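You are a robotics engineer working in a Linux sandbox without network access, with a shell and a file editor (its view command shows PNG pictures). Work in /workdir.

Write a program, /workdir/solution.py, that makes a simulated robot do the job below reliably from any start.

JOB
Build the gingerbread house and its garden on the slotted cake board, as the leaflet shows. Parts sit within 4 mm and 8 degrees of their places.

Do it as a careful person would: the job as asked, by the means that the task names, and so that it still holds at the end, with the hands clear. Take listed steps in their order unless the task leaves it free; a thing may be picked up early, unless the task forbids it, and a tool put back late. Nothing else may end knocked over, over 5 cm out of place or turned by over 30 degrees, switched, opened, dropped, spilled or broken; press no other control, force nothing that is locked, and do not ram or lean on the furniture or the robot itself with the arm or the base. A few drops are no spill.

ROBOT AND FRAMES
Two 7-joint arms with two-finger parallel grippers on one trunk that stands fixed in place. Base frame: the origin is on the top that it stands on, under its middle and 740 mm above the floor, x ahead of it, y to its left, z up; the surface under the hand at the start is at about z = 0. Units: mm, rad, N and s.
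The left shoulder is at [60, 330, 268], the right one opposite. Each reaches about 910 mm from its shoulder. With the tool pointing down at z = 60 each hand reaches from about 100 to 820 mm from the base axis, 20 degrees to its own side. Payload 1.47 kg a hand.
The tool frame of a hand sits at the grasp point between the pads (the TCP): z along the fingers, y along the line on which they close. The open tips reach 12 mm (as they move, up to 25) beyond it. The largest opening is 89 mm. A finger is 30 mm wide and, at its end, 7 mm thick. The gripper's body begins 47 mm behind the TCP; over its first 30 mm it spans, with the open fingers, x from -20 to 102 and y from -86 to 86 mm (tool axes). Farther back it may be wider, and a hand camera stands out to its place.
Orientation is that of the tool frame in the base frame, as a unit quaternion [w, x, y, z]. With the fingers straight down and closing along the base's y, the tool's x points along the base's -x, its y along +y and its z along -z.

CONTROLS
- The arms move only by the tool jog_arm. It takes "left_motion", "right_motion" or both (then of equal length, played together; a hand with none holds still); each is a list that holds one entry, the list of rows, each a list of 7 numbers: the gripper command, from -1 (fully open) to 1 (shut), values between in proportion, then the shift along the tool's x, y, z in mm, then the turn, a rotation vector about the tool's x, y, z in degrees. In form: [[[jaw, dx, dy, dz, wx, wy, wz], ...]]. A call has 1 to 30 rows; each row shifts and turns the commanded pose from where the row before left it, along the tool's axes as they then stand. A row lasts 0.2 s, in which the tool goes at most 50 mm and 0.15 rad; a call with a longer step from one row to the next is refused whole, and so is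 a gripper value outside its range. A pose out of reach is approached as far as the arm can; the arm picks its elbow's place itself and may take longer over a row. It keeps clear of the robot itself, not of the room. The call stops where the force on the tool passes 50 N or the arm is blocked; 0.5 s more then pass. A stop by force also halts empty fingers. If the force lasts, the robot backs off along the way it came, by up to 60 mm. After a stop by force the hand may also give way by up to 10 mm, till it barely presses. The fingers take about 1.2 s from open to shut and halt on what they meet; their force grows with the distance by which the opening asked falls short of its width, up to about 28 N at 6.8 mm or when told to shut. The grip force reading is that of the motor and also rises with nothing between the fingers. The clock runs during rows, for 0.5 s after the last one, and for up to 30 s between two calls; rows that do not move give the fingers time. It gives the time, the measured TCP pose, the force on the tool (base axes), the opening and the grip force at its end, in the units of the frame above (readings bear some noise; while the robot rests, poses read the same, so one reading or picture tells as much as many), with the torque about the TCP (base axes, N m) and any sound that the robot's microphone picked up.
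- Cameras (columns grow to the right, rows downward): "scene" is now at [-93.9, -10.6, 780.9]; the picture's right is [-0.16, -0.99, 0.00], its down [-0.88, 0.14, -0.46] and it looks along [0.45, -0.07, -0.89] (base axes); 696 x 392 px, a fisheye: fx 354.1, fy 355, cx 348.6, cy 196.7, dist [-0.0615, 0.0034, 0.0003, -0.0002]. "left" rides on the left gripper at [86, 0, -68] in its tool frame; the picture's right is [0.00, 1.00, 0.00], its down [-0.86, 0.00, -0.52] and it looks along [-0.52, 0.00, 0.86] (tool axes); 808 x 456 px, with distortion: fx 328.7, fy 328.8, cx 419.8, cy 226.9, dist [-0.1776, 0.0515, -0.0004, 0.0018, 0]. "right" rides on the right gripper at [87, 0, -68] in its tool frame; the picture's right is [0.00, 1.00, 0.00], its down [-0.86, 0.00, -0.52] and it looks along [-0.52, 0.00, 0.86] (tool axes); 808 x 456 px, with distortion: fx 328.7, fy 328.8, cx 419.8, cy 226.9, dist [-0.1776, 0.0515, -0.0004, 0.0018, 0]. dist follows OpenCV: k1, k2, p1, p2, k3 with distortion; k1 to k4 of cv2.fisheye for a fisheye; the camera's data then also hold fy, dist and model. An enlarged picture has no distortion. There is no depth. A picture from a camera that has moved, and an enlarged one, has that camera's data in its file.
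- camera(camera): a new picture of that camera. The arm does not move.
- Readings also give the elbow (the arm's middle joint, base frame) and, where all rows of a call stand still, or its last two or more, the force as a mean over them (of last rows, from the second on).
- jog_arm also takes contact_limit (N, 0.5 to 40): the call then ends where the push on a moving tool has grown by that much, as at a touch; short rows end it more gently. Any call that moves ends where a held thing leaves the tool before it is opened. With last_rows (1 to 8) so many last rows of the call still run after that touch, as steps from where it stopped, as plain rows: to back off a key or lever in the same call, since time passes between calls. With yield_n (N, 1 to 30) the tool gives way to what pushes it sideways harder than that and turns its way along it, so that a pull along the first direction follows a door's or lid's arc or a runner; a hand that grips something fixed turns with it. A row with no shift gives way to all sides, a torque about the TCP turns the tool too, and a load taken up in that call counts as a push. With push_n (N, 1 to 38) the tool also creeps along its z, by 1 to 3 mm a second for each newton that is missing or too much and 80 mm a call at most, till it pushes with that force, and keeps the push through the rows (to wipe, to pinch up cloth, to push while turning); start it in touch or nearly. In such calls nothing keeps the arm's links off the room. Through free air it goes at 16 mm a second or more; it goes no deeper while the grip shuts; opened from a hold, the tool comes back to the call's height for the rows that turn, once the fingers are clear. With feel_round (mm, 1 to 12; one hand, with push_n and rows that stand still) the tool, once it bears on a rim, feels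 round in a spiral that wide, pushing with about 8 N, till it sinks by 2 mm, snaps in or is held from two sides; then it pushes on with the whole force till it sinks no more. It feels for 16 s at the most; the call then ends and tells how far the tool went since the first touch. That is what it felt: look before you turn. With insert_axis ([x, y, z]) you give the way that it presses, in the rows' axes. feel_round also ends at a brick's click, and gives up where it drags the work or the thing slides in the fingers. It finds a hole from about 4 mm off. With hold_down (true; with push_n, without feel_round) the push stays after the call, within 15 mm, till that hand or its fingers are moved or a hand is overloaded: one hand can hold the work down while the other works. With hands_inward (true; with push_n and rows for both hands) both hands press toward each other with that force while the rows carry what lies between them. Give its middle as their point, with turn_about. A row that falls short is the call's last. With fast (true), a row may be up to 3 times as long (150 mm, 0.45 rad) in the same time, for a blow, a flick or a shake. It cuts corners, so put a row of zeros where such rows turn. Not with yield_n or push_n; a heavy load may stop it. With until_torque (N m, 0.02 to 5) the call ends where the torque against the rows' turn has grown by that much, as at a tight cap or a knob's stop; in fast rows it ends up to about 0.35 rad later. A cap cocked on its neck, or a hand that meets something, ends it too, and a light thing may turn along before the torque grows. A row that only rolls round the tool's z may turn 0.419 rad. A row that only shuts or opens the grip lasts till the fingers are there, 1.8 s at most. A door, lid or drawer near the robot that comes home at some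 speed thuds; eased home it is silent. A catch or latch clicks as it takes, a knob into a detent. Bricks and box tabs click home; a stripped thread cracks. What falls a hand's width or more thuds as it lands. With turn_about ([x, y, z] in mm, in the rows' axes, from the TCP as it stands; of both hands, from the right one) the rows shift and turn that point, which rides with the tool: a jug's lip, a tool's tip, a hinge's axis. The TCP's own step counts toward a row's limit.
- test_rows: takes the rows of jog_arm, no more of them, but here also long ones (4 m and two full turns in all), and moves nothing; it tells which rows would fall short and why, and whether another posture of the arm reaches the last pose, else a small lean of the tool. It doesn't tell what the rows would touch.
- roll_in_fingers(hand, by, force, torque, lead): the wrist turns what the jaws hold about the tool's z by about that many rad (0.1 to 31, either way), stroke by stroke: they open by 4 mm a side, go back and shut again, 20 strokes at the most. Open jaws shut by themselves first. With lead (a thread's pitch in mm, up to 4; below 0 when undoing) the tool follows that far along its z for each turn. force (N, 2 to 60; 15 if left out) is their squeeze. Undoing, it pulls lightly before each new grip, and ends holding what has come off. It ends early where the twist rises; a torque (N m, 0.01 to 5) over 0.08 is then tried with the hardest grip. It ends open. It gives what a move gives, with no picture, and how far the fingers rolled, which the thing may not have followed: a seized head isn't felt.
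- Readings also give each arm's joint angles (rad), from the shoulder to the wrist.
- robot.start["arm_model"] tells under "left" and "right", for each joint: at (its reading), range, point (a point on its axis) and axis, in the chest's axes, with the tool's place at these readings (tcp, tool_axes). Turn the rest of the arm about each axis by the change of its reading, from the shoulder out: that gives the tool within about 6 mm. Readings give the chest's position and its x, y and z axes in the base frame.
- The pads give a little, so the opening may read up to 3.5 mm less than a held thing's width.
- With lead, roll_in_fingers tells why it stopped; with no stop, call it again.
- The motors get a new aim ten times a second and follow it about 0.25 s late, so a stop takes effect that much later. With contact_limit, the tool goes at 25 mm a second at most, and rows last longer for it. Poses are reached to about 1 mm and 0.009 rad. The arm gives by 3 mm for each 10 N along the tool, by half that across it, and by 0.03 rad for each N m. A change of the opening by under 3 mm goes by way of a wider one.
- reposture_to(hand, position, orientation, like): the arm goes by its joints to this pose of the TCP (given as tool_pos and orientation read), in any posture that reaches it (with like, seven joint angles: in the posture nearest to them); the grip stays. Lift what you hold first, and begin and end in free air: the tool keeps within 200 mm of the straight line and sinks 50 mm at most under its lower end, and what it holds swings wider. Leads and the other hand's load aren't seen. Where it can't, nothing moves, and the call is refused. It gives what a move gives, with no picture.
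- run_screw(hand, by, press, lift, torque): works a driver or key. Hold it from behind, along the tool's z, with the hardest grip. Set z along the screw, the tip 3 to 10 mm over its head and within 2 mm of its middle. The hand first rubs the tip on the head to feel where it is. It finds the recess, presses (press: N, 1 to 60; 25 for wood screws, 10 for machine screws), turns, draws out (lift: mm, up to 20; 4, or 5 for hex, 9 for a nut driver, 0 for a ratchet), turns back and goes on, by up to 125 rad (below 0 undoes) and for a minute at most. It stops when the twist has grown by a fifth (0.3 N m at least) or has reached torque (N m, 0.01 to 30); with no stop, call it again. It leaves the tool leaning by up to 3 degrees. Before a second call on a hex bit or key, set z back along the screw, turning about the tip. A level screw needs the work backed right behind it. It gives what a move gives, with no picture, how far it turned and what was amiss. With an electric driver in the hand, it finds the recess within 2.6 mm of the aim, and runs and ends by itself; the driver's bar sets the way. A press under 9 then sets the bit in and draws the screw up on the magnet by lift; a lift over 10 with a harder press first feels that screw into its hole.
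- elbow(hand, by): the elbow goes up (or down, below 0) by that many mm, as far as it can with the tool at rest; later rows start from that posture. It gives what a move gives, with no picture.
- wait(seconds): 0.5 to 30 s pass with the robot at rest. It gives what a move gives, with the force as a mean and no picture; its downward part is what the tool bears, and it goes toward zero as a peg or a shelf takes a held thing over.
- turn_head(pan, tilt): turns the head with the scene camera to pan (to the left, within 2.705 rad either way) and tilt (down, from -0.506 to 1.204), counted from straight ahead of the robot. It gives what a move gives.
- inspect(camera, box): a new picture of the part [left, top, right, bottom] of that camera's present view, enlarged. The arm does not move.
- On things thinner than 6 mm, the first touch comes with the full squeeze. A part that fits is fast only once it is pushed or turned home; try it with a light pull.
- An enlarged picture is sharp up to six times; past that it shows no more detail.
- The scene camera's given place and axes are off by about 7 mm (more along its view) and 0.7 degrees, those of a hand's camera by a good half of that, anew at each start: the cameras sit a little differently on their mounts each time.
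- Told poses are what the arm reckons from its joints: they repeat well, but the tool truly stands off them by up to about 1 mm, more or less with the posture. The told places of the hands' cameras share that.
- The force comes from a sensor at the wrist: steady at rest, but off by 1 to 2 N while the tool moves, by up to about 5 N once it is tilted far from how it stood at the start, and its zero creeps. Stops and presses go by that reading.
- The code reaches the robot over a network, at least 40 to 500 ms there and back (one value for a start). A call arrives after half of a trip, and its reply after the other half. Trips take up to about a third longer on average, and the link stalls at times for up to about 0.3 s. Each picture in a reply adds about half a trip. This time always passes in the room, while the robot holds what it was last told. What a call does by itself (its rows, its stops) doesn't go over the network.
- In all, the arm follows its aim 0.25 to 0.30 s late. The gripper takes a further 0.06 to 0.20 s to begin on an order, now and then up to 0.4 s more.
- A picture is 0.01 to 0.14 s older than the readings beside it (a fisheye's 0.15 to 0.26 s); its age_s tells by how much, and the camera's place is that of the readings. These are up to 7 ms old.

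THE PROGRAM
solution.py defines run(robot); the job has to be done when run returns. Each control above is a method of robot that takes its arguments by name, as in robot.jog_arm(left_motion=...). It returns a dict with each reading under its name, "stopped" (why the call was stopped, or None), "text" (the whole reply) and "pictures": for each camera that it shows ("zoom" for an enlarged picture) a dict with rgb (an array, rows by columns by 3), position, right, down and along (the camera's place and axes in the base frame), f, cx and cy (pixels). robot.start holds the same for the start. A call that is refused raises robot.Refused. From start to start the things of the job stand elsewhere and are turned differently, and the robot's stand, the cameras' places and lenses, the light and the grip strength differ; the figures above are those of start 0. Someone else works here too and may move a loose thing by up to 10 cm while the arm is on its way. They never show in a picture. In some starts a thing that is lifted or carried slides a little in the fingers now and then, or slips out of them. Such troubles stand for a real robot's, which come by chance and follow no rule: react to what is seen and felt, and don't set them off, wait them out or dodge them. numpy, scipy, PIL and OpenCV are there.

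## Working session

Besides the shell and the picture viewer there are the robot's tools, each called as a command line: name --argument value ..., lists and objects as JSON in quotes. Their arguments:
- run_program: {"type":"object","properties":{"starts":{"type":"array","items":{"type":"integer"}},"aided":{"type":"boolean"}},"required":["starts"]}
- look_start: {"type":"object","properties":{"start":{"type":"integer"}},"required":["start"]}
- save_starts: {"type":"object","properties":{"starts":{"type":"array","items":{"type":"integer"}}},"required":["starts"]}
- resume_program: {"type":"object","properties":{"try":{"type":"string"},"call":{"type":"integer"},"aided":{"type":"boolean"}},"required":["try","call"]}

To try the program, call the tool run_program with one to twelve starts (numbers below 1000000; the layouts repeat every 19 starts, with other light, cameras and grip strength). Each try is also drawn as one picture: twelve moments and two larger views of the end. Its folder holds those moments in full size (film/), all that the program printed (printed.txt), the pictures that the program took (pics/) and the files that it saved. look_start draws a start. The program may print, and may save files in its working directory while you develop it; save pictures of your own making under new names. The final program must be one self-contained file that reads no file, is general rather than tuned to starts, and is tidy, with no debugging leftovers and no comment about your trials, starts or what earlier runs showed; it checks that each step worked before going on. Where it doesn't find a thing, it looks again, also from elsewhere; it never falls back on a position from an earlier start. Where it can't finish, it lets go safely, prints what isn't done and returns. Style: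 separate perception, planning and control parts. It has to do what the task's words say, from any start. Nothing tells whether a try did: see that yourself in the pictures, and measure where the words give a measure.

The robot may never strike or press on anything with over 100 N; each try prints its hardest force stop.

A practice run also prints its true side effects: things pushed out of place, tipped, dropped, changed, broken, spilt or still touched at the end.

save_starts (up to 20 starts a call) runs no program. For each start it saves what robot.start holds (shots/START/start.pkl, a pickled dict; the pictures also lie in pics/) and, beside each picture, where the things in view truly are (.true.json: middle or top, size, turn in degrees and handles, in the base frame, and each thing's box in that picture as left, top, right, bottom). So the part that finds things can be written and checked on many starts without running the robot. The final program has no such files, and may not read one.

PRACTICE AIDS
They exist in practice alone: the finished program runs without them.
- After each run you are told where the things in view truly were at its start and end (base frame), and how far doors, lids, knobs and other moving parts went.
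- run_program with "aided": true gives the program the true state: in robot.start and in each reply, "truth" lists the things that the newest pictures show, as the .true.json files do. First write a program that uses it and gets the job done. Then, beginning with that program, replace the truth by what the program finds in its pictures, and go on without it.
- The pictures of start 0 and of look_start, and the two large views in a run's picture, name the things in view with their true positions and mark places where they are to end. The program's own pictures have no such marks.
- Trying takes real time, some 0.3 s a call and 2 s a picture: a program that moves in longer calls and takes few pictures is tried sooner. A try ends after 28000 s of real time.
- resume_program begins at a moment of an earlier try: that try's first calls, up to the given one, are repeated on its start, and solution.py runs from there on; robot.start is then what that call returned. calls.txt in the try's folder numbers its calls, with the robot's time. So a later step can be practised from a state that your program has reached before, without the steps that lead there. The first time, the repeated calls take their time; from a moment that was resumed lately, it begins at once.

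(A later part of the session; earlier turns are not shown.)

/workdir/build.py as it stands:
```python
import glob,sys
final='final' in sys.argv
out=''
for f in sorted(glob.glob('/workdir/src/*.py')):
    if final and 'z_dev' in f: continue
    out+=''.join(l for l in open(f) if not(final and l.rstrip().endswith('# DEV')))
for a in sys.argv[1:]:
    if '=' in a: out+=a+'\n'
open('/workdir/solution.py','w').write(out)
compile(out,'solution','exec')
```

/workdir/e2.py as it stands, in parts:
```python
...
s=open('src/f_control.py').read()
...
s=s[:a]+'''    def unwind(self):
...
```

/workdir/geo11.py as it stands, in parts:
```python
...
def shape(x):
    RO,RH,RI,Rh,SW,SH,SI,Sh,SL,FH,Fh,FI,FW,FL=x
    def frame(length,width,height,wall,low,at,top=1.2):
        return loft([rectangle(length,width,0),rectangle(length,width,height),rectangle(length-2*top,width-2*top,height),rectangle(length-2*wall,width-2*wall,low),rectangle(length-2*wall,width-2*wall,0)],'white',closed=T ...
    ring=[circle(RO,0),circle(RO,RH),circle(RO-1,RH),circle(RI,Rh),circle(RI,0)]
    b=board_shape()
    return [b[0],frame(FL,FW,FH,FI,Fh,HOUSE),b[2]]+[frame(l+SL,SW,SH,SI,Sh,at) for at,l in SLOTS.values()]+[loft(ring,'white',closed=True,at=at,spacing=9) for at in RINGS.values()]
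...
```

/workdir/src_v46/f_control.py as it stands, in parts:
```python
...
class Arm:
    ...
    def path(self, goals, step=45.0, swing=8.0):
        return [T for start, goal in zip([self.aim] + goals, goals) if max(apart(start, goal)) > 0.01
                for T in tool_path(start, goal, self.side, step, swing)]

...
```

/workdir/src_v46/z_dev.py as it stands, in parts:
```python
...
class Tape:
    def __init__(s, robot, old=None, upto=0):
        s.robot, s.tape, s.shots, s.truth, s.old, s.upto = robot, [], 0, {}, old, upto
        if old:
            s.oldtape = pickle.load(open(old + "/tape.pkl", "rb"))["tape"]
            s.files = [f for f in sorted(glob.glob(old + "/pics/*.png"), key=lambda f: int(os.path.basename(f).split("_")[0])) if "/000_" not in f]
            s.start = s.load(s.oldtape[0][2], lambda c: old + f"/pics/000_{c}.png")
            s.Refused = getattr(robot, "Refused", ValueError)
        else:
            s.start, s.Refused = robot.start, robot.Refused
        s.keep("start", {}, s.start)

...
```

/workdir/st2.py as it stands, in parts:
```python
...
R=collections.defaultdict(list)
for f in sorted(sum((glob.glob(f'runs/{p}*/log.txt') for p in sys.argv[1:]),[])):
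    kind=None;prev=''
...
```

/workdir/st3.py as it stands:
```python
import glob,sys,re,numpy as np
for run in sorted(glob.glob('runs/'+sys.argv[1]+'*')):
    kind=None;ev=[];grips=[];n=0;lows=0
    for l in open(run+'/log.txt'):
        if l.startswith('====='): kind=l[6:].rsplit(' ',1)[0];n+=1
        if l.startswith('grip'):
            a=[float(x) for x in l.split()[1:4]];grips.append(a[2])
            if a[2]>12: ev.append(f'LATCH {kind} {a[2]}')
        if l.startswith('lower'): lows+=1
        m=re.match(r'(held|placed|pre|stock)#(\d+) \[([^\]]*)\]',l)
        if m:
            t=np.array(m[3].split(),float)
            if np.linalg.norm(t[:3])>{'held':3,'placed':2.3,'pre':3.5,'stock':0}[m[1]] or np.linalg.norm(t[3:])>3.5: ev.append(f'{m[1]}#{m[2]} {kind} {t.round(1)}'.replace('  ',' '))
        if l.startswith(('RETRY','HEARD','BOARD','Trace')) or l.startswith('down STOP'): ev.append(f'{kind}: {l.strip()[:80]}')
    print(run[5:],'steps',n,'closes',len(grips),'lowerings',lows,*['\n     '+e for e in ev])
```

```bash
cd /workdir; cat > t31.py <<'E'
import glob,os,sys,cv2,numpy as np,json
rows=[]
for r in sorted(sum((glob.glob(f'runs/{p}*') for p in sys.argv[1:]),[])):
    fs=sorted(glob.glob(r+'/pics/*.png'),key=lambda f:int(os.path.basename(f).split('_')[0]))
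    hand=[f for f in fs if 'left' in f or 'right' in f][-1]
    k=fs.index(hand)
    a=cv2.imread(hand); z=cv2.imread(fs[k+2])
    a=cv2.resize(a[40:400,210:630],(420,360),interpolation=cv2.INTER_CUBIC)
    z=cv2.resize(z[:,110:-110],(round((z.shape[1]-220)*360/z.shape[0]),360),interpolation=cv2.INTER_AREA)
    t=np.hstack([a,z]); t=cv2.resize(t,(880,360))
    cv2.putText(t,r[5:],(5,18),0,0.6,(255,255,255),2); rows.append(t)
if len(rows)%2: rows.append(rows[0]*0)
cv2.imwrite('v/s.png',np.vstack([np.hstack(rows[i:i+2]) for i in range(0,len(rows),2)]))
E
python3 t31.py 046
```

```text
(no output)
```

View /workdir/v/s.png

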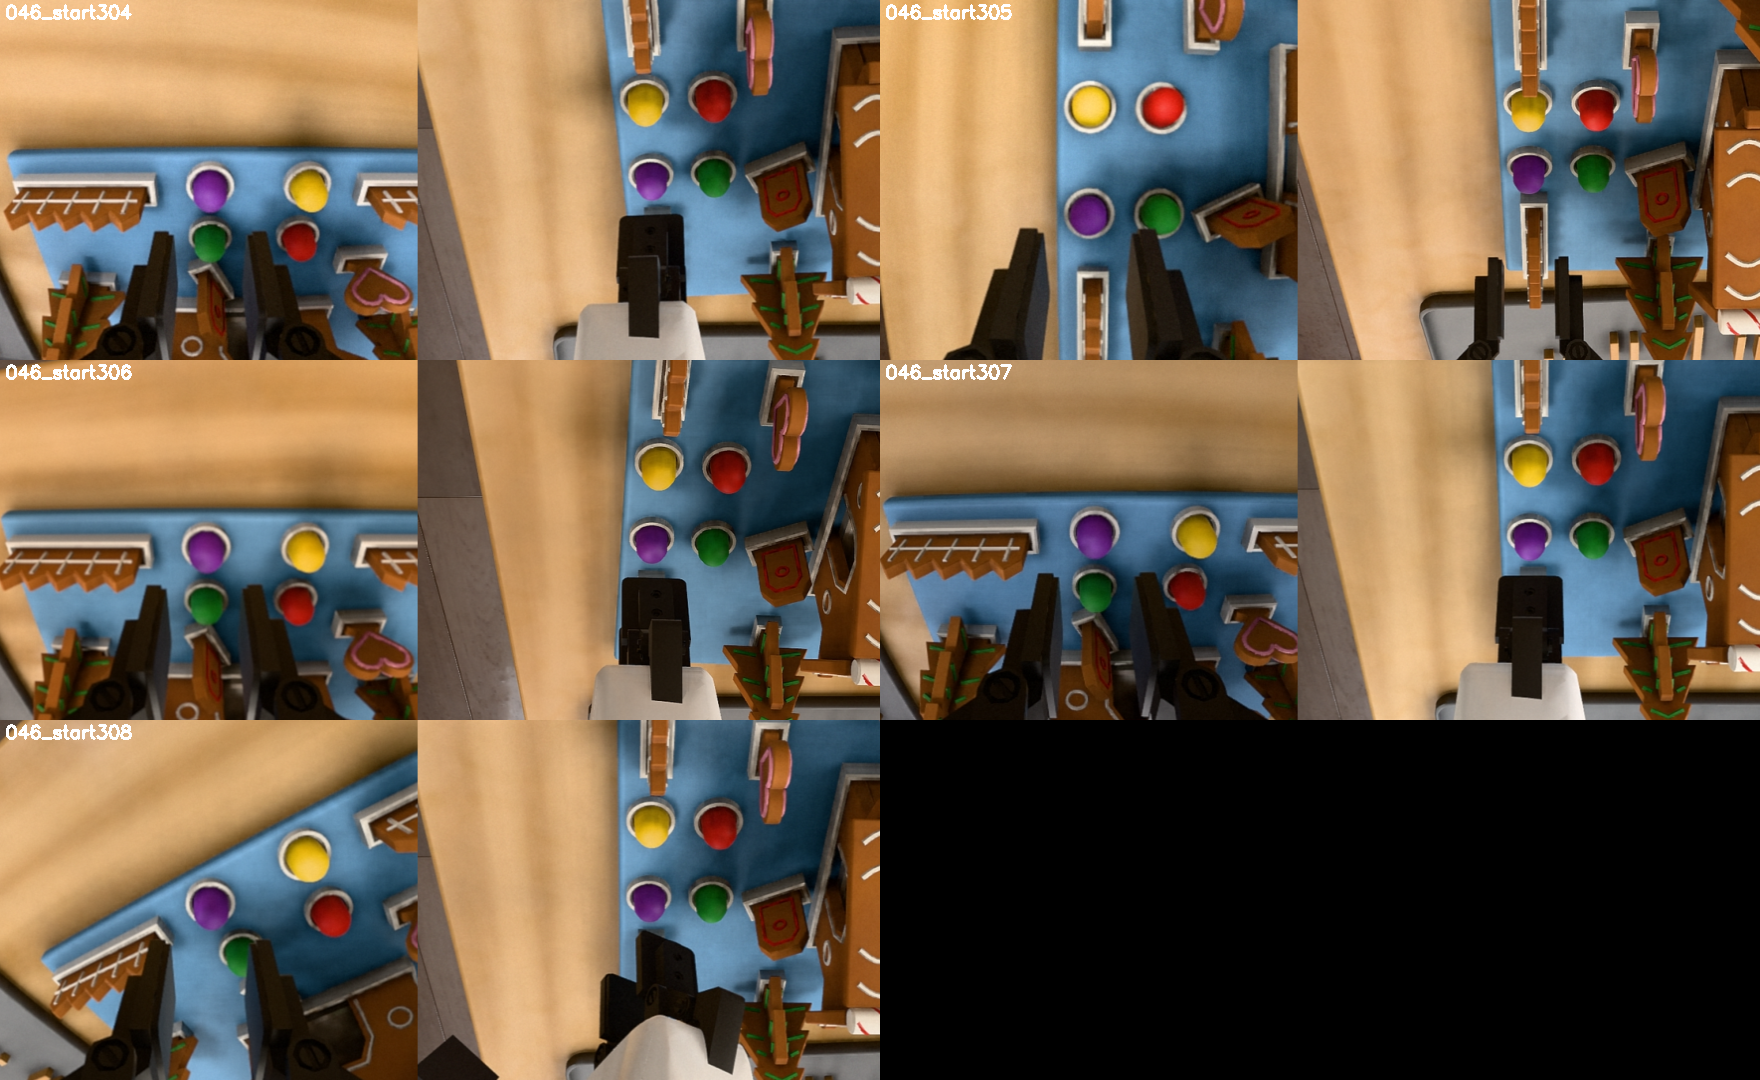

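run_program --starts '[309,310,311,312,313]'

```text
start 309: the program ran to its end; ended at 825 s after 626 calls; force stops 0; side effects: none; picture: runs/047_start309/film.png
truly, at the start (base frame, mm): slotted cake board middle [539.0, -49.0, 12.0], turned 89.0 degrees; gingerbread door gable middle [471.0, -340.0, 56.0], turned 91.0 degrees; gingerbread window gable middle [426.0, -341.0, 56.0], turned 91.0 degrees; gingerbread side wall middle [517.0, -395.0, 34.0], turned 91.0 degrees; gingerbread roof panel middle [618.0, -394.0, 15.0], turned 91.0 degrees; gingerbread tree foot middle [485.0, 205.0, 35.0], turned 90.0 degrees; gingerbread tree top middle [440.0, 205.0, 43.0], turned 90.0 degrees; gingerbread fence middle [530.0, 201.0, 23.0], turned 90.0 degrees; gingerbread side wall middle [515.0, -283.0, 34.0], turned 91.0 degrees; gingerbread roof panel middle [616.0, -282.0, 15.0], turned 91.0 degrees; gingerbread tree foot middle [485.0, 305.0, 35.0], turned 90.0 degrees; gingerbread tree top middle [440.0, 305.0, 43.0], turned 90.0 degrees; gingerbread fence middle [530.0, 309.0, 23.0], turned 90.0 degrees; gingerbread door middle [575.0, 205.0, 28.0], turned 90.0 degrees; gingerbread heart middle [575.0, 305.0, 27.0], turned 90.0 degrees; peppermint stick middle [623.0, 255.0, 17.0], turned 1.0 degrees
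truly, at the end (base frame, mm): slotted cake board middle [539.0, -49.0, 12.0], turned 89.0 degrees; gingerbread door gable middle [536.0, -48.0, 64.0], turned -91.0 degrees; gingerbread window gable middle [442.0, -47.0, 64.0], turned -91.0 degrees; gingerbread roof panel middle [489.0, -87.0, 101.0], turned 89.0 degrees; gingerbread tree foot middle [522.0, -156.0, 43.0], turned 89.0 degrees; gingerbread tree top middle [522.0, -156.0, 63.0], turned 179.0 degrees; gingerbread fence middle [633.0, -144.0, 31.0], turned 89.0 degrees; gingerbread side wall middle [488.0, -99.0, 42.0], turned -1.0 degrees; gingerbread roof panel middle [490.0, -8.0, 101.0], turned 89.0 degrees; gingerbread tree foot middle [561.0, 59.0, 43.0], turned 89.0 degrees; gingerbread tree top middle [561.0, 59.0, 63.0], turned 178.0 degrees; gingerbread fence middle [637.0, 44.0, 31.0], turned 89.0 degrees; gingerbread door middle [566.0, -24.0, 36.0], turned -156.0 degrees; gingerbread heart middle [581.0, -120.0, 35.0], turned 89.0 degrees; peppermint stick middle [489.0, -48.0, 126.0], turned 89.0 degrees; red gumdrop middle [601.0, -75.0, 22.0], turned 137.0 degrees
The house and its garden are built.

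start 310: the program ran to its end; ended at 920 s after 628 calls; force stops 0; side effects: none; picture: runs/047_start310/film.png
truly, at the start (base frame, mm): slotted cake board middle [499.0, 12.0, 12.0], turned 86.0 degrees; gingerbread door gable middle [423.0, -280.0, 56.0], turned 88.0 degrees; gingerbread window gable middle [378.0, -278.0, 56.0], turned 88.0 degrees; gingerbread side wall middle [466.0, -337.0, 34.0], turned 88.0 degrees; gingerbread roof panel middle [567.0, -340.0, 15.0], turned 88.0 degrees; gingerbread tree foot middle [435.0, 255.0, 35.0], turned 90.0 degrees; gingerbread tree top middle [390.0, 255.0, 43.0], turned 90.0 degrees; gingerbread fence middle [480.0, 251.0, 23.0], turned 90.0 degrees; gingerbread side wall middle [469.0, -225.0, 34.0], turned 88.0 degrees; gingerbread roof panel middle [570.0, -228.0, 15.0], turned 88.0 degrees; gingerbread tree foot middle [435.0, 355.0, 35.0], turned 90.0 degrees; gingerbread tree top middle [390.0, 355.0, 43.0], turned 90.0 degrees; gingerbread fence middle [480.0, 359.0, 23.0], turned 90.0 degrees; gingerbread door middle [525.0, 255.0, 28.0], turned 90.0 degrees; gingerbread heart middle [525.0, 355.0, 27.0], turned 90.0 degrees; peppermint stick middle [573.0, 305.0, 17.0], turned 1.0 degrees
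truly, at the end (base frame, mm): slotted cake board middle [499.0, 12.0, 12.0], turned 86.0 degrees; gingerbread door gable middle [495.0, 12.0, 64.0], turned 86.0 degrees; gingerbread window gable middle [402.0, 19.0, 64.0], turned 86.0 degrees; gingerbread roof panel middle [447.0, -24.0, 101.0], turned 86.0 degrees; gingerbread tree foot middle [476.0, -95.0, 43.0], turned 86.0 degrees; gingerbread tree top middle [476.0, -95.0, 63.0], turned 176.0 degrees; gingerbread fence middle [588.0, -89.0, 31.0], turned 86.0 degrees; gingerbread side wall middle [444.0, -36.0, 42.0], turned -4.0 degrees; gingerbread roof panel middle [453.0, 55.0, 101.0], turned 86.0 degrees; gingerbread tree foot middle [526.0, 119.0, 43.0], turned -94.0 degrees; gingerbread tree top middle [526.0, 119.0, 63.0], turned -4.0 degrees; gingerbread fence middle [601.0, 99.0, 31.0], turned -94.0 degrees; gingerbread door middle [527.0, 35.0, 36.0], turned -159.0 degrees; gingerbread heart middle [537.0, -61.0, 35.0], turned -94.0 degrees; peppermint stick middle [449.0, 15.0, 126.0], turned -94.0 degrees; red gumdrop middle [560.0, -18.0, 22.0], turned -155.0 degrees
The house and its garden are built.

start 311: the program ran to its end; ended at 800 s after 657 calls; force stops 0; side effects: none; picture: runs/047_start311/film.png
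truly, at the start (base frame, mm): slotted cake board middle [560.0, -36.0, 12.0], turned 86.0 degrees; gingerbread door gable middle [493.0, -339.0, 56.0], turned 91.0 degrees; gingerbread window gable middle [448.0, -340.0, 56.0], turned 91.0 degrees; gingerbread side wall middle [539.0, -394.0, 34.0], turned 91.0 degrees; gingerbread roof panel middle [640.0, -391.0, 15.0], turned 91.0 degrees; gingerbread tree foot middle [483.0, 210.0, 35.0], turned 88.0 degrees; gingerbread tree top middle [438.0, 211.0, 43.0], turned 88.0 degrees; gingerbread fence middle [528.0, 204.0, 23.0], turned 88.0 degrees; gingerbread side wall middle [536.0, -282.0, 34.0], turned 91.0 degrees; gingerbread roof panel middle [637.0, -279.0, 15.0], turned 91.0 degrees; gingerbread tree foot middle [487.0, 310.0, 35.0], turned 88.0 degrees; gingerbread tree top middle [442.0, 311.0, 43.0], turned 88.0 degrees; gingerbread fence middle [532.0, 312.0, 23.0], turned 88.0 degrees; gingerbread door middle [573.0, 206.0, 28.0], turned 88.0 degrees; gingerbread heart middle [577.0, 306.0, 27.0], turned 88.0 degrees; peppermint stick middle [623.0, 254.0, 17.0], turned -2.0 degrees
truly, at the end (base frame, mm): slotted cake board middle [560.0, -36.0, 12.0], turned 86.0 degrees; gingerbread door gable middle [557.0, -36.0, 64.0], turned -94.0 degrees; gingerbread window gable middle [464.0, -28.0, 64.0], turned -94.0 degrees; gingerbread roof panel middle [508.0, -72.0, 101.0], turned 85.0 degrees; gingerbread tree foot middle [537.0, -143.0, 43.0], turned 86.0 degrees; gingerbread tree top middle [538.0, -143.0, 63.0], turned 176.0 degrees; gingerbread fence middle [649.0, -136.0, 31.0], turned 86.0 degrees; gingerbread side wall middle [507.0, -83.0, 42.0], turned -4.0 degrees; gingerbread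 roof panel middle [513.0, 8.0, 101.0], turned 85.0 degrees; gingerbread tree foot middle [588.0, 70.0, 43.0], turned -94.0 degrees; gingerbread tree top middle [588.0, 70.0, 63.0], turned 176.0 degrees; gingerbread fence middle [663.0, 51.0, 31.0], turned 86.0 degrees; gingerbread door middle [588.0, -13.0, 36.0], turned -159.0 degrees; gingerbread heart middle [598.0, -109.0, 35.0], turned 86.0 degrees; peppermint stick middle [511.0, -32.0, 126.0], turned -95.0 degrees; red gumdrop middle [622.0, -66.0, 22.0], turned -174.0 degrees
The house and its garden are built.

start 312: the program ran to its end; ended at 908 s after 610 calls; force stops 0; side effects: none; picture: runs/047_start312/film.png
truly, at the start (base frame, mm): slotted cake board middle [535.0, -90.0, 12.0], turned 90.0 degrees; gingerbread door gable middle [481.0, -386.0, 56.0], turned 88.0 degrees; gingerbread window gable middle [436.0, -385.0, 56.0], turned 88.0 degrees; gingerbread side wall middle [524.0, -444.0, 34.0], turned 88.0 degrees; gingerbread roof panel middle [625.0, -447.0, 15.0], turned 88.0 degrees; gingerbread tree foot middle [485.0, 155.0, 35.0], turned 90.0 degrees; gingerbread tree top middle [440.0, 155.0, 43.0], turned 90.0 degrees; gingerbread fence middle [530.0, 151.0, 23.0], turned 90.0 degrees; gingerbread side wall middle [528.0, -332.0, 34.0], turned 88.0 degrees; gingerbread roof panel middle [628.0, -335.0, 15.0], turned 88.0 degrees; gingerbread tree foot middle [485.0, 255.0, 35.0], turned 90.0 degrees; gingerbread tree top middle [440.0, 255.0, 43.0], turned 90.0 degrees; gingerbread fence middle [530.0, 259.0, 23.0], turned 90.0 degrees; gingerbread door middle [575.0, 155.0, 28.0], turned 90.0 degrees; gingerbread heart middle [575.0, 255.0, 27.0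], turned 90.0 degrees; peppermint stick middle [623.0, 205.0, 17.0], turned 0.0 degrees
truly, at the end (base frame, mm): slotted cake board middle [535.0, -90.0, 12.0], turned 90.0 degrees; gingerbread door gable middle [532.0, -90.0, 64.0], turned -90.0 degrees; gingerbread window gable middle [438.0, -90.0, 64.0], turned -90.0 degrees; gingerbread roof panel middle [486.0, -130.0, 101.0], turned 90.0 degrees; gingerbread tree foot middle [520.0, -198.0, 43.0], turned 90.0 degrees; gingerbread tree top middle [519.0, -199.0, 63.0], turned 180.0 degrees; gingerbread fence middle [631.0, -184.0, 31.0], turned 90.0 degrees; gingerbread side wall middle [485.0, -142.0, 42.0], turned 0.0 degrees; gingerbread roof panel middle [486.0, -50.0, 101.0], turned 90.0 degrees; gingerbread tree foot middle [555.0, 18.0, 43.0], turned 90.0 degrees; gingerbread tree top middle [555.0, 18.0, 63.0], turned 180.0 degrees; gingerbread fence middle [631.0, 4.0, 31.0], turned 90.0 degrees; gingerbread door middle [561.0, -65.0, 36.0], turned -155.0 degrees; gingerbread heart middle [578.0, -160.0, 35.0], turned 90.0 degrees; peppermint stick middle [486.0, -90.0, 126.0], turned 90.0 degrees; red gumdrop middle [598.0, -116.0, 22.0], turned -41.0 degrees
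The house and its garden are built.

start 313: the program ran to its end; ended at 462 s after 313 calls; force stops 0; side effects: none; picture: runs/047_start313/film.png
truly, at the start (base frame, mm): slotted cake board middle [497.0, -34.0, 12.0], turned 86.0 degrees; gingerbread door gable middle [435.0, -335.0, 56.0], turned 90.0 degrees; gingerbread window gable middle [390.0, -335.0, 56.0], turned 90.0 degrees; gingerbread side wall middle [480.0, -391.0, 34.0], turned 90.0 degrees; gingerbread roof panel middle [581.0, -391.0, 15.0], turned 90.0 degrees; gingerbread tree foot middle [435.0, 205.0, 35.0], turned 90.0 degrees; gingerbread tree top middle [390.0, 205.0, 43.0], turned 90.0 degrees; gingerbread fence middle [480.0, 201.0, 23.0], turned 90.0 degrees; gingerbread side wall middle [480.0, -279.0, 34.0], turned 90.0 degrees; gingerbread roof panel middle [581.0, -279.0, 15.0], turned 90.0 degrees; gingerbread tree foot middle [435.0, 305.0, 35.0], turned 90.0 degrees; gingerbread tree top middle [390.0, 305.0, 43.0], turned 90.0 degrees; gingerbread fence middle [480.0, 309.0, 23.0], turned 90.0 degrees; gingerbread door middle [525.0, 205.0, 28.0], turned 90.0 degrees; gingerbread heart middle [525.0, 305.0, 27.0], turned 90.0 degrees; peppermint stick middle [573.0, 255.0, 17.0], turned 180.0 degrees
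truly, at the end (base frame, mm): slotted cake board middle [497.0, -34.0, 12.0], turned 86.0 degrees; gingerbread door gable middle [493.0, -33.0, 64.0], turned -94.0 degrees; gingerbread window gable middle [400.0, -27.0, 64.0], turned -94.0 degrees; gingerbread side wall middle [451.0, 22.0, 42.0], turned 176.0 degrees; gingerbread roof panel middle [443.0, -69.0, 101.0], turned 86.0 degrees; gingerbread tree foot middle [435.0, 205.0, 35.0], turned 90.0 degrees; gingerbread tree top middle [390.0, 205.0, 43.0], turned 90.0 degrees; gingerbread fence middle [480.0, 201.0, 23.0], turned 90.0 degrees; gingerbread side wall middle [444.0, -81.0, 42.0], turned -4.0 degrees; gingerbread roof panel middle [450.0, 10.0, 101.0], turned 86.0 degrees; gingerbread tree foot middle [435.0, 305.0, 35.0], turned 90.0 degrees; gingerbread tree top middle [390.0, 305.0, 43.0], turned 90.0 degrees; gingerbread fence middle [480.0, 309.0, 23.0], turned 90.0 degrees; gingerbread door middle [525.0, -10.0, 36.0], turned -159.0 degrees; gingerbread heart middle [534.0, -107.0, 35.0], turned 86.0 degrees; peppermint stick middle [573.0, 255.0, 17.0], turned 180.0 degrees
Stopped at the roof panel: it was not found. Not done: roof panel, peppermint stick, tree foot, tree foot, tree top, tree top, fence, fence, red gumdrop, green gumdrop, yellow gumdrop, purple gumdrop.
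```

```bash
cd /workdir; r=runs/047_start313; tail -90 $r/calls.txt | awk '{printf "%s:%s:%s  ", $1,$2,$4} END{print ""}'; ls $r/pics | grep png | sort -n | tail -60 | tr '\n' ' '; python3 - <<'E'
import glob,os,cv2,numpy as np
fs=sorted(glob.glob('runs/047_start313/pics/*.png'),key=lambda f:int(os.path.basename(f).split('_')[0]))[-42:-12]
t=[]
for f in fs:
    a=cv2.resize(cv2.imread(f),(360,203),interpolation=cv2.INTER_AREA); cv2.putText(a,os.path.basename(f),(4,14),0,0.5,(255,255,255),2); t.append(a)
cv2.imwrite('v/s.png',np.vstack([np.hstack(t[i:i+5]) for i in range(0,30,5)]))
E
```

```text
224:325.4:jog_arm  225:327.3:jog_arm  226:328.5:wait  227:329.7:jog_arm  228:331.3:jog_arm  229:332.5:wait  230:333.7:jog_arm  231:334.9:jog_arm  232:336.2:wait  233:337.8:jog_arm  234:342.6:jog_arm  235:342.8:camera  236:343.2:inspect  237:343.6:inspect  238:348.6:jog_arm  239:348.8:camera  240:349.3:inspect  241:349.6:inspect  242:352.0:jog_arm  243:353.6:jog_arm  244:353.8:camera  245:354.2:inspect  246:354.6:inspect  247:358.7:jog_arm  248:361.9:jog_arm  249:362.1:camera  250:363.4:jog_arm  251:365.2:jog_arm  252:365.5:camera  253:367.6:jog_arm  254:368.9:wait  255:370.3:jog_arm  256:373.3:jog_arm  257:375.2:jog_arm  258:375.5:camera  259:375.9:inspect  260:376.4:inspect  261:381.7:jog_arm  262:382.0:camera  263:382.4:inspect  264:382.7:inspect  265:385.3:jog_arm  266:386.7:jog_arm  267:386.9:camera  268:387.4:inspect  269:387.8:inspect  270:393.4:jog_arm  271:394.6:jog_arm  272:394.9:camera  273:396.9:jog_arm  274:398.7:jog_arm  275:398.9:camera  276:400.1:jog_arm  277:401.1:jog_arm  278:402.4:jog_arm  279:403.7:wait  280:405.1:jog_arm  281:409.1:jog_arm  282:410.2:jog_arm  283:411.6:jog_arm  284:413.6:jog_arm  285:416.8:jog_arm  286:417.0:camera  287:417.4:camera  288:417.8:inspect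  289:420.0:inspect  290:420.4:inspect  291:424.9:jog_arm  292:426.3:jog_arm  293:426.6:camera  294:427.0:camera  295:427.4:inspect  296:429.6:inspect  297:430.0:inspect  298:435.4:jog_arm  299:437.8:jog_arm  300:438.0:camera  301:438.4:camera  302:438.8:inspect  303:441.0:inspect  304:441.4:inspect  305:446.8:jog_arm  306:448.8:jog_arm  307:449.0:camera  308:449.4:camera  309:449.8:inspect  310:452.1:inspect  311:452.6:inspect  312:458.9:jog_arm  313:462.1:jog_arm  
200_zoom.png 201_zoom.png 205_right.png 206_zoom.png 207_zoom.png 210_left.png 214_left.png 233_left.png 234_zoom.png 235_zoom.png 238_left.png 239_zoom.png 240_zoom.png 243_left.png 244_zoom.png 245_zoom.png 248_left.png 252_left.png 270_left.png 271_zoom.png 272_zoom.png 274_left.png 275_zoom.png 276_zoom.png 280_left.png 281_zoom.png 282_zoom.png 285_right.png 288_right.png 295_right.png 296_zoom.png 297_zoom.png 299_right.png 300_zoom.png 301_zoom.png 304_right.png 305_zoom.png 306_zoom.png 310_right.png 313_right.png 325_left.png 326_right.png 327_zoom.png 328_zoom.png 329_zoom.png 332_left.png 333_right.png 334_zoom.png 335_zoom.png 336_zoom.png 339_left.png 340_right.png 341_zoom.png 343_zoom.png 344_zoom.png 347_left.png 348_right.png 349_zoom.png 350_zoom.png 351_zoom.png 
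```

View /workdir/v/s.png

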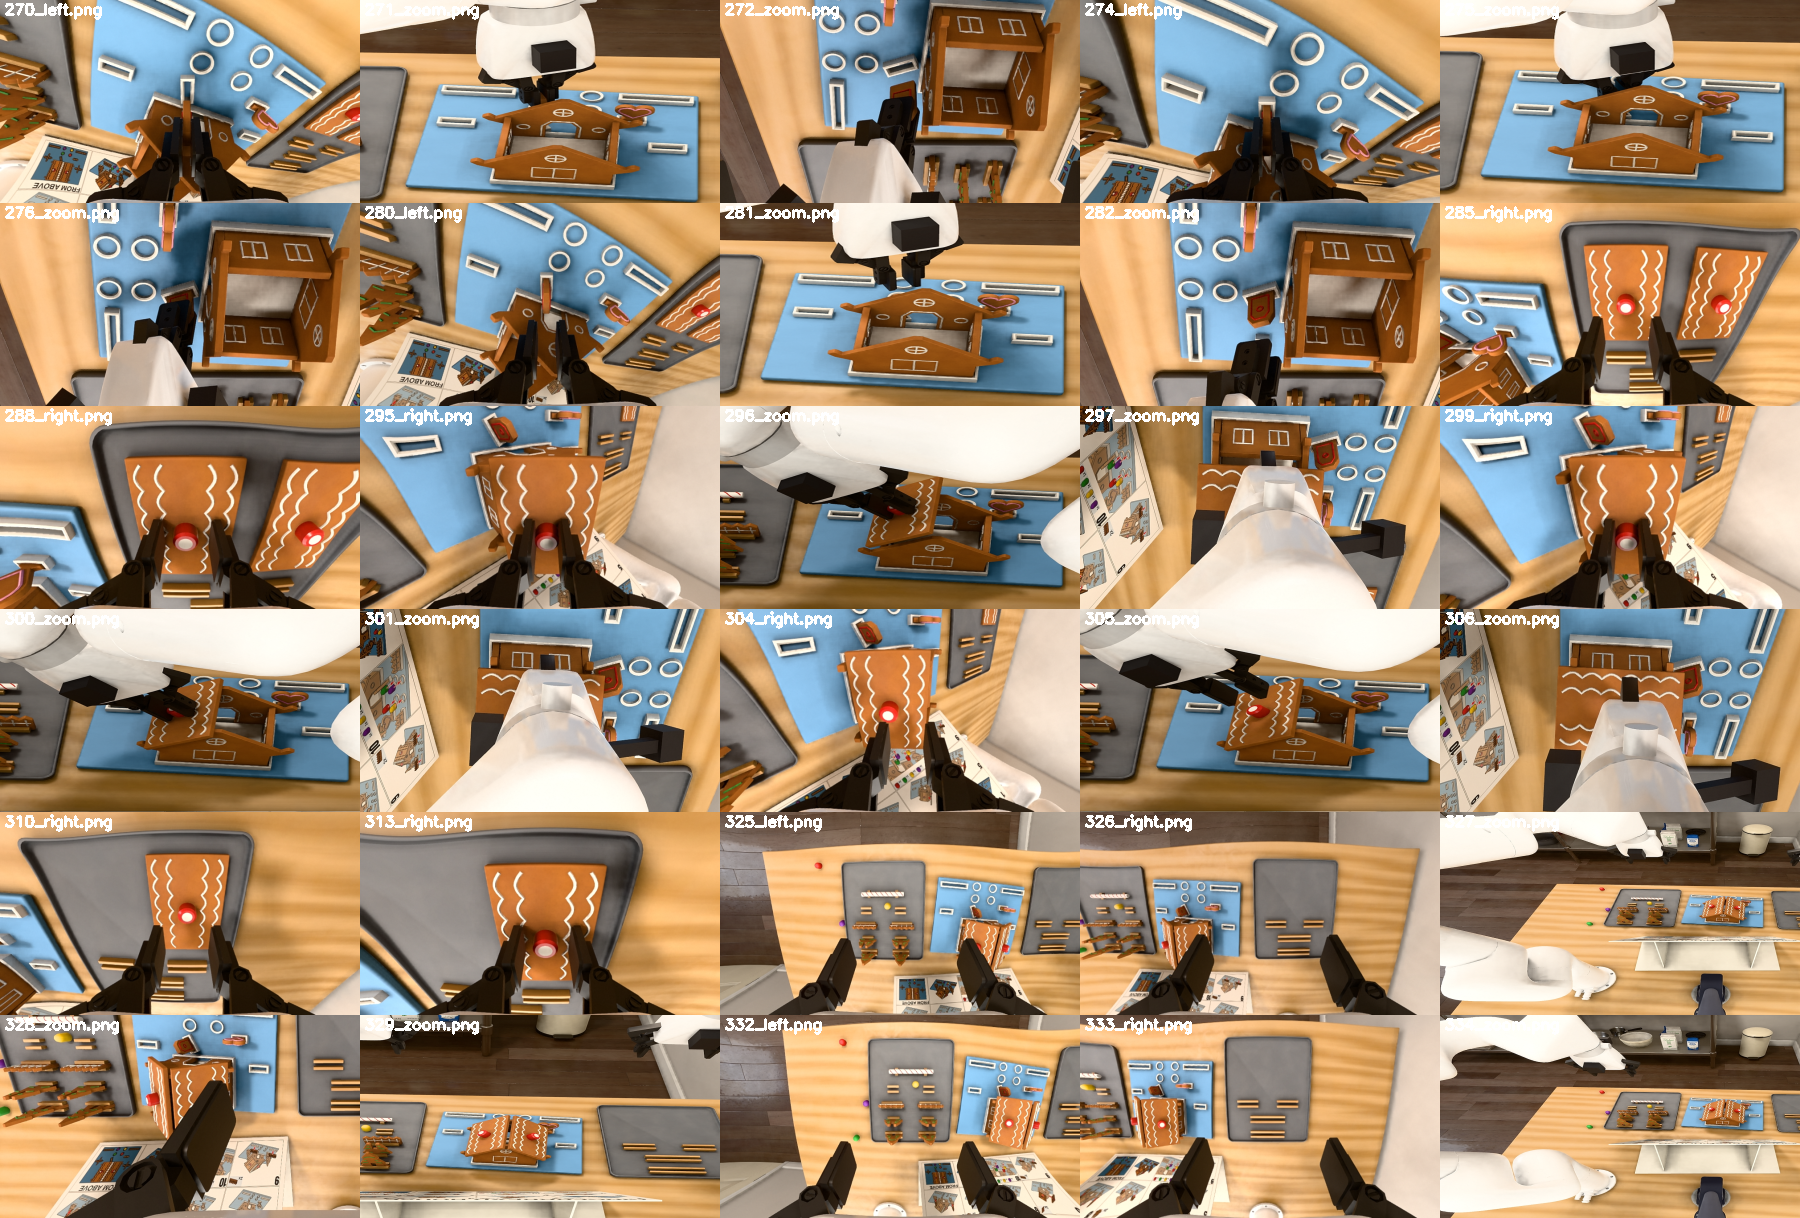

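```bash
cd /workdir; python3 build.py; grep -l "left the tool" runs/*/log.txt | while read f; do awk -v f=$f '/^=====/{s=$0} /left the tool/&&/^travel/{print f, s, "|", substr($0,1,75)}' $f; done | cut -c1-170
```

```text
runs/015_start8/log.txt ===== fence 405.40 | travel left [ 631.62 -171.44   76.61] 90.13 miss [ 0.33 -0.08  0.57] 0.48 s
runs/026_start203/log.txt ===== roof panel 243.10 | travel right [441.32  69.12 149.55] -178.82 miss [0. 0. 0.] 12.43 stretch 5
runs/026_start203/log.txt ===== roof panel 243.10 | travel right [440.38  68.62 148.91] -178.82 miss [0. 0. 0.] 19.09 stretch 5
runs/033_start219/log.txt ===== roof panel 233.50 | travel right [524.84   7.29 191.44] -178.57 miss [0. 0. 0.] 0.26 stretch 48
```

run_program --starts '[313]' --aided true

```text
start 313: the program ran to its end; ended at 895 s after 631 calls; force stops 0; side effects: none; picture: runs/048_start313/film.png
truly, at the start (base frame, mm): slotted cake board middle [497.0, -34.0, 12.0], turned 86.0 degrees; gingerbread door gable middle [435.0, -335.0, 56.0], turned 90.0 degrees; gingerbread window gable middle [390.0, -335.0, 56.0], turned 90.0 degrees; gingerbread side wall middle [480.0, -391.0, 34.0], turned 90.0 degrees; gingerbread roof panel middle [581.0, -391.0, 15.0], turned 90.0 degrees; gingerbread tree foot middle [435.0, 205.0, 35.0], turned 90.0 degrees; gingerbread tree top middle [390.0, 205.0, 43.0], turned 90.0 degrees; gingerbread fence middle [480.0, 201.0, 23.0], turned 90.0 degrees; gingerbread side wall middle [480.0, -279.0, 34.0], turned 90.0 degrees; gingerbread roof panel middle [581.0, -279.0, 15.0], turned 90.0 degrees; gingerbread tree foot middle [435.0, 305.0, 35.0], turned 90.0 degrees; gingerbread tree top middle [390.0, 305.0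, 43.0], turned 90.0 degrees; gingerbread fence middle [480.0, 309.0, 23.0], turned 90.0 degrees; gingerbread door middle [525.0, 205.0, 28.0], turned 90.0 degrees; gingerbread heart middle [525.0, 305.0, 27.0], turned 90.0 degrees; peppermint stick middle [573.0, 255.0, 17.0], turned 180.0 degrees
truly, at the end (base frame, mm): slotted cake board middle [497.0, -34.0, 12.0], turned 86.0 degrees; gingerbread door gable middle [494.0, -34.0, 64.0], turned -94.0 degrees; gingerbread window gable middle [400.0, -26.0, 64.0], turned -94.0 degrees; gingerbread roof panel middle [444.0, -70.0, 101.0], turned 85.0 degrees; gingerbread tree foot middle [474.0, -140.0, 43.0], turned 86.0 degrees; gingerbread tree top middle [474.0, -139.0, 63.0], turned 176.0 degrees; gingerbread fence middle [586.0, -134.0, 31.0], turned 86.0 degrees; gingerbread side wall middle [444.0, -81.0, 42.0], turned -4.0 degrees; gingerbread roof panel middle [450.0, 10.0, 101.0], turned 85.0 degrees; gingerbread tree foot middle [524.0, 72.0, 43.0], turned 86.0 degrees; gingerbread tree top middle [524.0, 72.0, 63.0], turned 175.0 degrees; gingerbread fence middle [599.0, 54.0, 31.0], turned 86.0 degrees; gingerbread door middle [524.0, -11.0, 36.0], turned -159.0 degrees; gingerbread heart middle [535.0, -107.0, 35.0], turned 86.0 degrees; peppermint stick middle [447.0, -30.0, 126.0], turned 85.0 degrees; red gumdrop middle [558.0, -64.0, 22.0], turned 100.0 degrees
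The house and its garden are built.
```

```bash
cd /workdir; cat > solution.py <<'E'
def run(robot):
    print(robot.start["text"])
    for c in ("right", "left"):
        r = robot.camera(camera=c)
    print([t for t in r.get("truth", []) if "roof" in t["name"]])
E
python3 st3.py 048; awk -v pat="roof" '/^=====/{on=($0~pat)} on' runs/048_start313/log.txt | grep -v "^fits\|^aside\|guess\|other" | cut -c1-170
```

```text
048_start313 steps 19 closes 71 lowerings 19 
     held#28 door [ 3.9 -1.3 -1. -0.2 -1.6 0.1] 
     held#89 yellow gumdrop [-1. -0.1 0.2 0.  3.6 0. ]
===== roof panel 353.40
plan right grip [-0.   0.  32.6  0.  -0.   0. ] open 38 cost 0.36
travel left [449.59 297.89 400.77] 270.00 miss [ 1.51 -0.69  0.83] 0.34 stretch 486.92 elbow [39.9, 422.1, 549.9] [ 0.96 -0.42 -0.78] None
travel right [ 581.54 -280.1    84.9 ] -179.88 miss [ 0.76 -0.3  -0.3 ] 0.28 stretch 452.45 elbow [210.0, -280.1, 520.1] [ 0.44  0.39 -0.37] None
pre#31 [ 0.74 -0.62 -0.75 -0.1   0.3  -0.12] agree [(0.95, 195)] truth-est [0.3 0.5 0.9] yaw 0.0 tilt 0
down None [-0.03  0.45  0.75] [ 0.1 -0.2  0.2]
pre#32 [-0.04  0.13  0.12 -0.   -0.04  0.02] agree [(0.91, 177)] truth-est [0.2 0.6 0.8] yaw -0.0 tilt 0
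grip 17.20 19.10 6.30 6.60 [ 0.  -0.2  0.4]
travel right [449.59   2.23 189.55] -184.08 miss [ 0.31 -0.23  0.35] 0.04 stretch 467.45 elbow [134.1, -258.1, 546.9] [ 0.84  0.18 -0.14] None
travel right [451.17  23.53 147.41] -184.08 miss [ 0.03 -0.13  0.09] 0.22 stretch 596.33 elbow [191.0, -126.1, 440.9] [ 1.05  0.78 -0.21] None
held#33 [-0.85 -0.39 -1.57  1.96 -0.34  0.24] agree [(0.72, 106), (0.69, 111), (0.58, 39)] truth-est [ 0.  -0.3  1.8] yaw 0.2 tilt 40
lower None [ 0.18  0.1  -0.2 ] [ 0.9 -0.5  0.8] w 19.10
held#34 [ 0.47 -0.46  0.53 -0.25 -0.28  0.06] agree [(0.76, 142), (0.57, 86), (0.65, 28)] truth-est [-0.1 -0.7  1.2] yaw -0.5 tilt 38
placed#35 [-0.07  0.19  0.29  0.31 -0.42 -0.22] agree [(0.84, 139), (0.97, 139), (0.93, 50)] truth-est [-0.2  1.   0.7] yaw -0.5 tilt 40
===== roof panel 391.50
plan right grip [-0.   0.  32.6  0.  -0.   0. ] open 38 cost 0.14
travel right [ 581.76 -392.1    84.9 ] -179.88 miss [-0.06  0.6   0.3 ] 0.28 stretch 453.97 elbow [217.8, -312.0, 520.1] [ 0.23  0.39 -0.38] None
travel left [444.9  232.27 400.77] 270.00 miss [-0.1   0.13  0.33] 0.08 stretch 482.27 elbow [45.0, 412.8, 554.0] [ 0.99 -0.4  -0.68] None
pre#36 [ 1.18 -0.69 -0.81 -0.01  0.32 -0.11] agree [(0.95, 196)] truth-est [0.5 0.4 1. ] yaw -0.0 tilt 0
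down None [ 0.   -0.17 -0.49] [0.3 0.1 0.3]
pre#37 [-0.77  0.05  0.12 -0.   -0.1   0.  ] agree [(0.89, 177)] truth-est [-0.3  0.5 -0.1] yaw -0.0 tilt 0
grip 17.20 19.10 5.80 6.20 [ 0.2 -0.8  1.1]
travel right [444.9  -63.39 189.55] -184.08 miss [-0.2   0.09  0.35] 0.30 stretch 426.90 elbow [110.9, -293.0, 559.1] [ 0.7   0.04 -0.09] None
travel right [442.47 -84.09 146.77] -184.08 miss [ 0.33 -1.01  0.03] 0.27 stretch 311.50 elbow [99.0, -317.9, 563.1] [ 0.64 -0.04 -0.27] None
held#38 [ 0.03  1.35 -0.4  -0.04 -0.5   0.35] agree [(0.65, 94), (0.68, 139), (0.93, 53)] truth-est [-0.7  2.1  2. ] yaw -0.3 tilt 40
lower None [-0.06  0.85 -0.45] [-0.3  0.  -0.6] w 19.10
held#39 [-0.33 -0.39  0.36 -1.18  0.29 -0.77] agree [(0.58, 60), (0.61, 94), (0.89, 59)] truth-est [-0.5  1.4  1.7] yaw 1.0 tilt 40
placed#40 [-0.21 -0.16  0.28 -0.27  0.18 -0.47] agree [(0.91, 147), (0.97, 131), (0.86, 36)] truth-est [-0.6  0.2  0.7] yaw -0.4 tilt 40
```

resume_program --try "047_start313" --call 281 --aided true

```text
start 313: the program ran to its end; ended at 410 s after 2 calls; force stops 0; side effects: none; picture: runs/049_start313/film.png
truly, at the start (base frame, mm): slotted cake board middle [497.0, -34.0, 12.0], turned 86.0 degrees; gingerbread door gable middle [435.0, -335.0, 56.0], turned 90.0 degrees; gingerbread window gable middle [390.0, -335.0, 56.0], turned 90.0 degrees; gingerbread side wall middle [480.0, -391.0, 34.0], turned 90.0 degrees; gingerbread roof panel middle [581.0, -391.0, 15.0], turned 90.0 degrees; gingerbread tree foot middle [435.0, 205.0, 35.0], turned 90.0 degrees; gingerbread tree top middle [390.0, 205.0, 43.0], turned 90.0 degrees; gingerbread fence middle [480.0, 201.0, 23.0], turned 90.0 degrees; gingerbread side wall middle [480.0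, -279.0, 34.0], turned 90.0 degrees; gingerbread roof panel middle [581.0, -279.0, 15.0], turned 90.0 degrees; gingerbread tree foot middle [435.0, 305.0, 35.0], turned 90.0 degrees; gingerbread tree top middle [390.0, 305.0, 43.0], turned 90.0 degrees; gingerbread fence middle [480.0, 309.0, 23.0], turned 90.0 degrees; gingerbread door middle [525.0, 205.0, 28.0], turned 90.0 degrees; gingerbread heart middle [525.0, 305.0, 27.0], turned 90.0 degrees; peppermint stick middle [573.0, 255.0, 17.0], turned 180.0 degrees
truly, at the end (base frame, mm): slotted cake board middle [497.0, -34.0, 12.0], turned 86.0 degrees; gingerbread door gable middle [493.0, -33.0, 64.0], turned -94.0 degrees; gingerbread window gable middle [400.0, -27.0, 64.0], turned -94.0 degrees; gingerbread side wall middle [451.0, 22.0, 42.0], turned 176.0 degrees; gingerbread roof panel middle [443.0, -69.0, 101.0], turned 86.0 degrees; gingerbread tree foot middle [435.0, 205.0, 35.0], turned 90.0 degrees; gingerbread tree top middle [390.0, 205.0, 43.0], turned 90.0 degrees; gingerbread fence middle [480.0, 201.0, 23.0], turned 90.0 degrees; gingerbread side wall middle [444.0, -81.0, 42.0], turned -4.0 degrees; gingerbread roof panel middle [450.0, 10.0, 101.0], turned 86.0 degrees; gingerbread tree foot middle [435.0, 305.0, 35.0], turned 90.0 degrees; gingerbread tree top middle [390.0, 305.0, 43.0], turned 90.0 degrees; gingerbread fence middle [480.0, 309.0, 23.0], turned 90.0 degrees; gingerbread door middle [525.0, -10.0, 36.0], turned -159.0 degrees; gingerbread heart middle [534.0, -107.0, 35.0], turned 86.0 degrees; peppermint stick middle [573.0, 255.0, 17.0], turned 180.0 degrees
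time: 409.1
left_tool_pos: [444.5, 232.5, 401.5]
left_orientation: [0.085, 0.703, 0.701, -0.086]
left_contact_force: [0.4, 0.5, 0.0]
left_moment: [-0.06, 0.04, -0.02]
left_width: 88.6
left_grip_force: 0.1
left_joint angles: [0.953, -0.389, -0.658, 1.869, -0.005, 1.508, 1.89]
left_elbow: [43.9, 407.9, 554.9]
right_tool_pos: [444.9, -63.1, 189.2]
right_orientation: [0.001, 0.999, -0.038, 0.002]
right_contact_force: [0.3, -0.1, 0.5]
right_moment: [-0.01, 0.04, 0.0]
right_width: 16.9
right_grip_force: 0.0
right_joint angles: [0.707, 0.037, -0.099, 2.115, 0.0, 0.99, 0.682]
right_elbow: [111.1, -292.9, 559.1]
right joints allow a turn about the tool's z of: [2.269, -3.665]
chest position: [-0.1, -0.1, 268.0]
chest axes: [[1.0, 0.0, 0.0], [0.0, 1.0, 0.0], [0.0, 0.0, 1.0]]
head pan, tilt: [0.026, 1.033]
stopped in row 11 (right hand): the held thing left the tool; the commanded pose is now the measured one
[{'name': 'gingerbread roof panel', 'centre': [443.0, -69.0, 101.0], 'size': [82.0, 124.0, 21.0], 'yaw': 86.0, 'tilt': 40, 'foot_top_z': [66.0, 135.0]}, {'name': 'gingerbread roof panel', 'centre': [450.0, 10.0, 101.0], 'size': [82.0, 124.0, 21.0], 'yaw': 86.0, 'tilt': 40, 'foot_top_z': [66.0, 135.0]}]
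```

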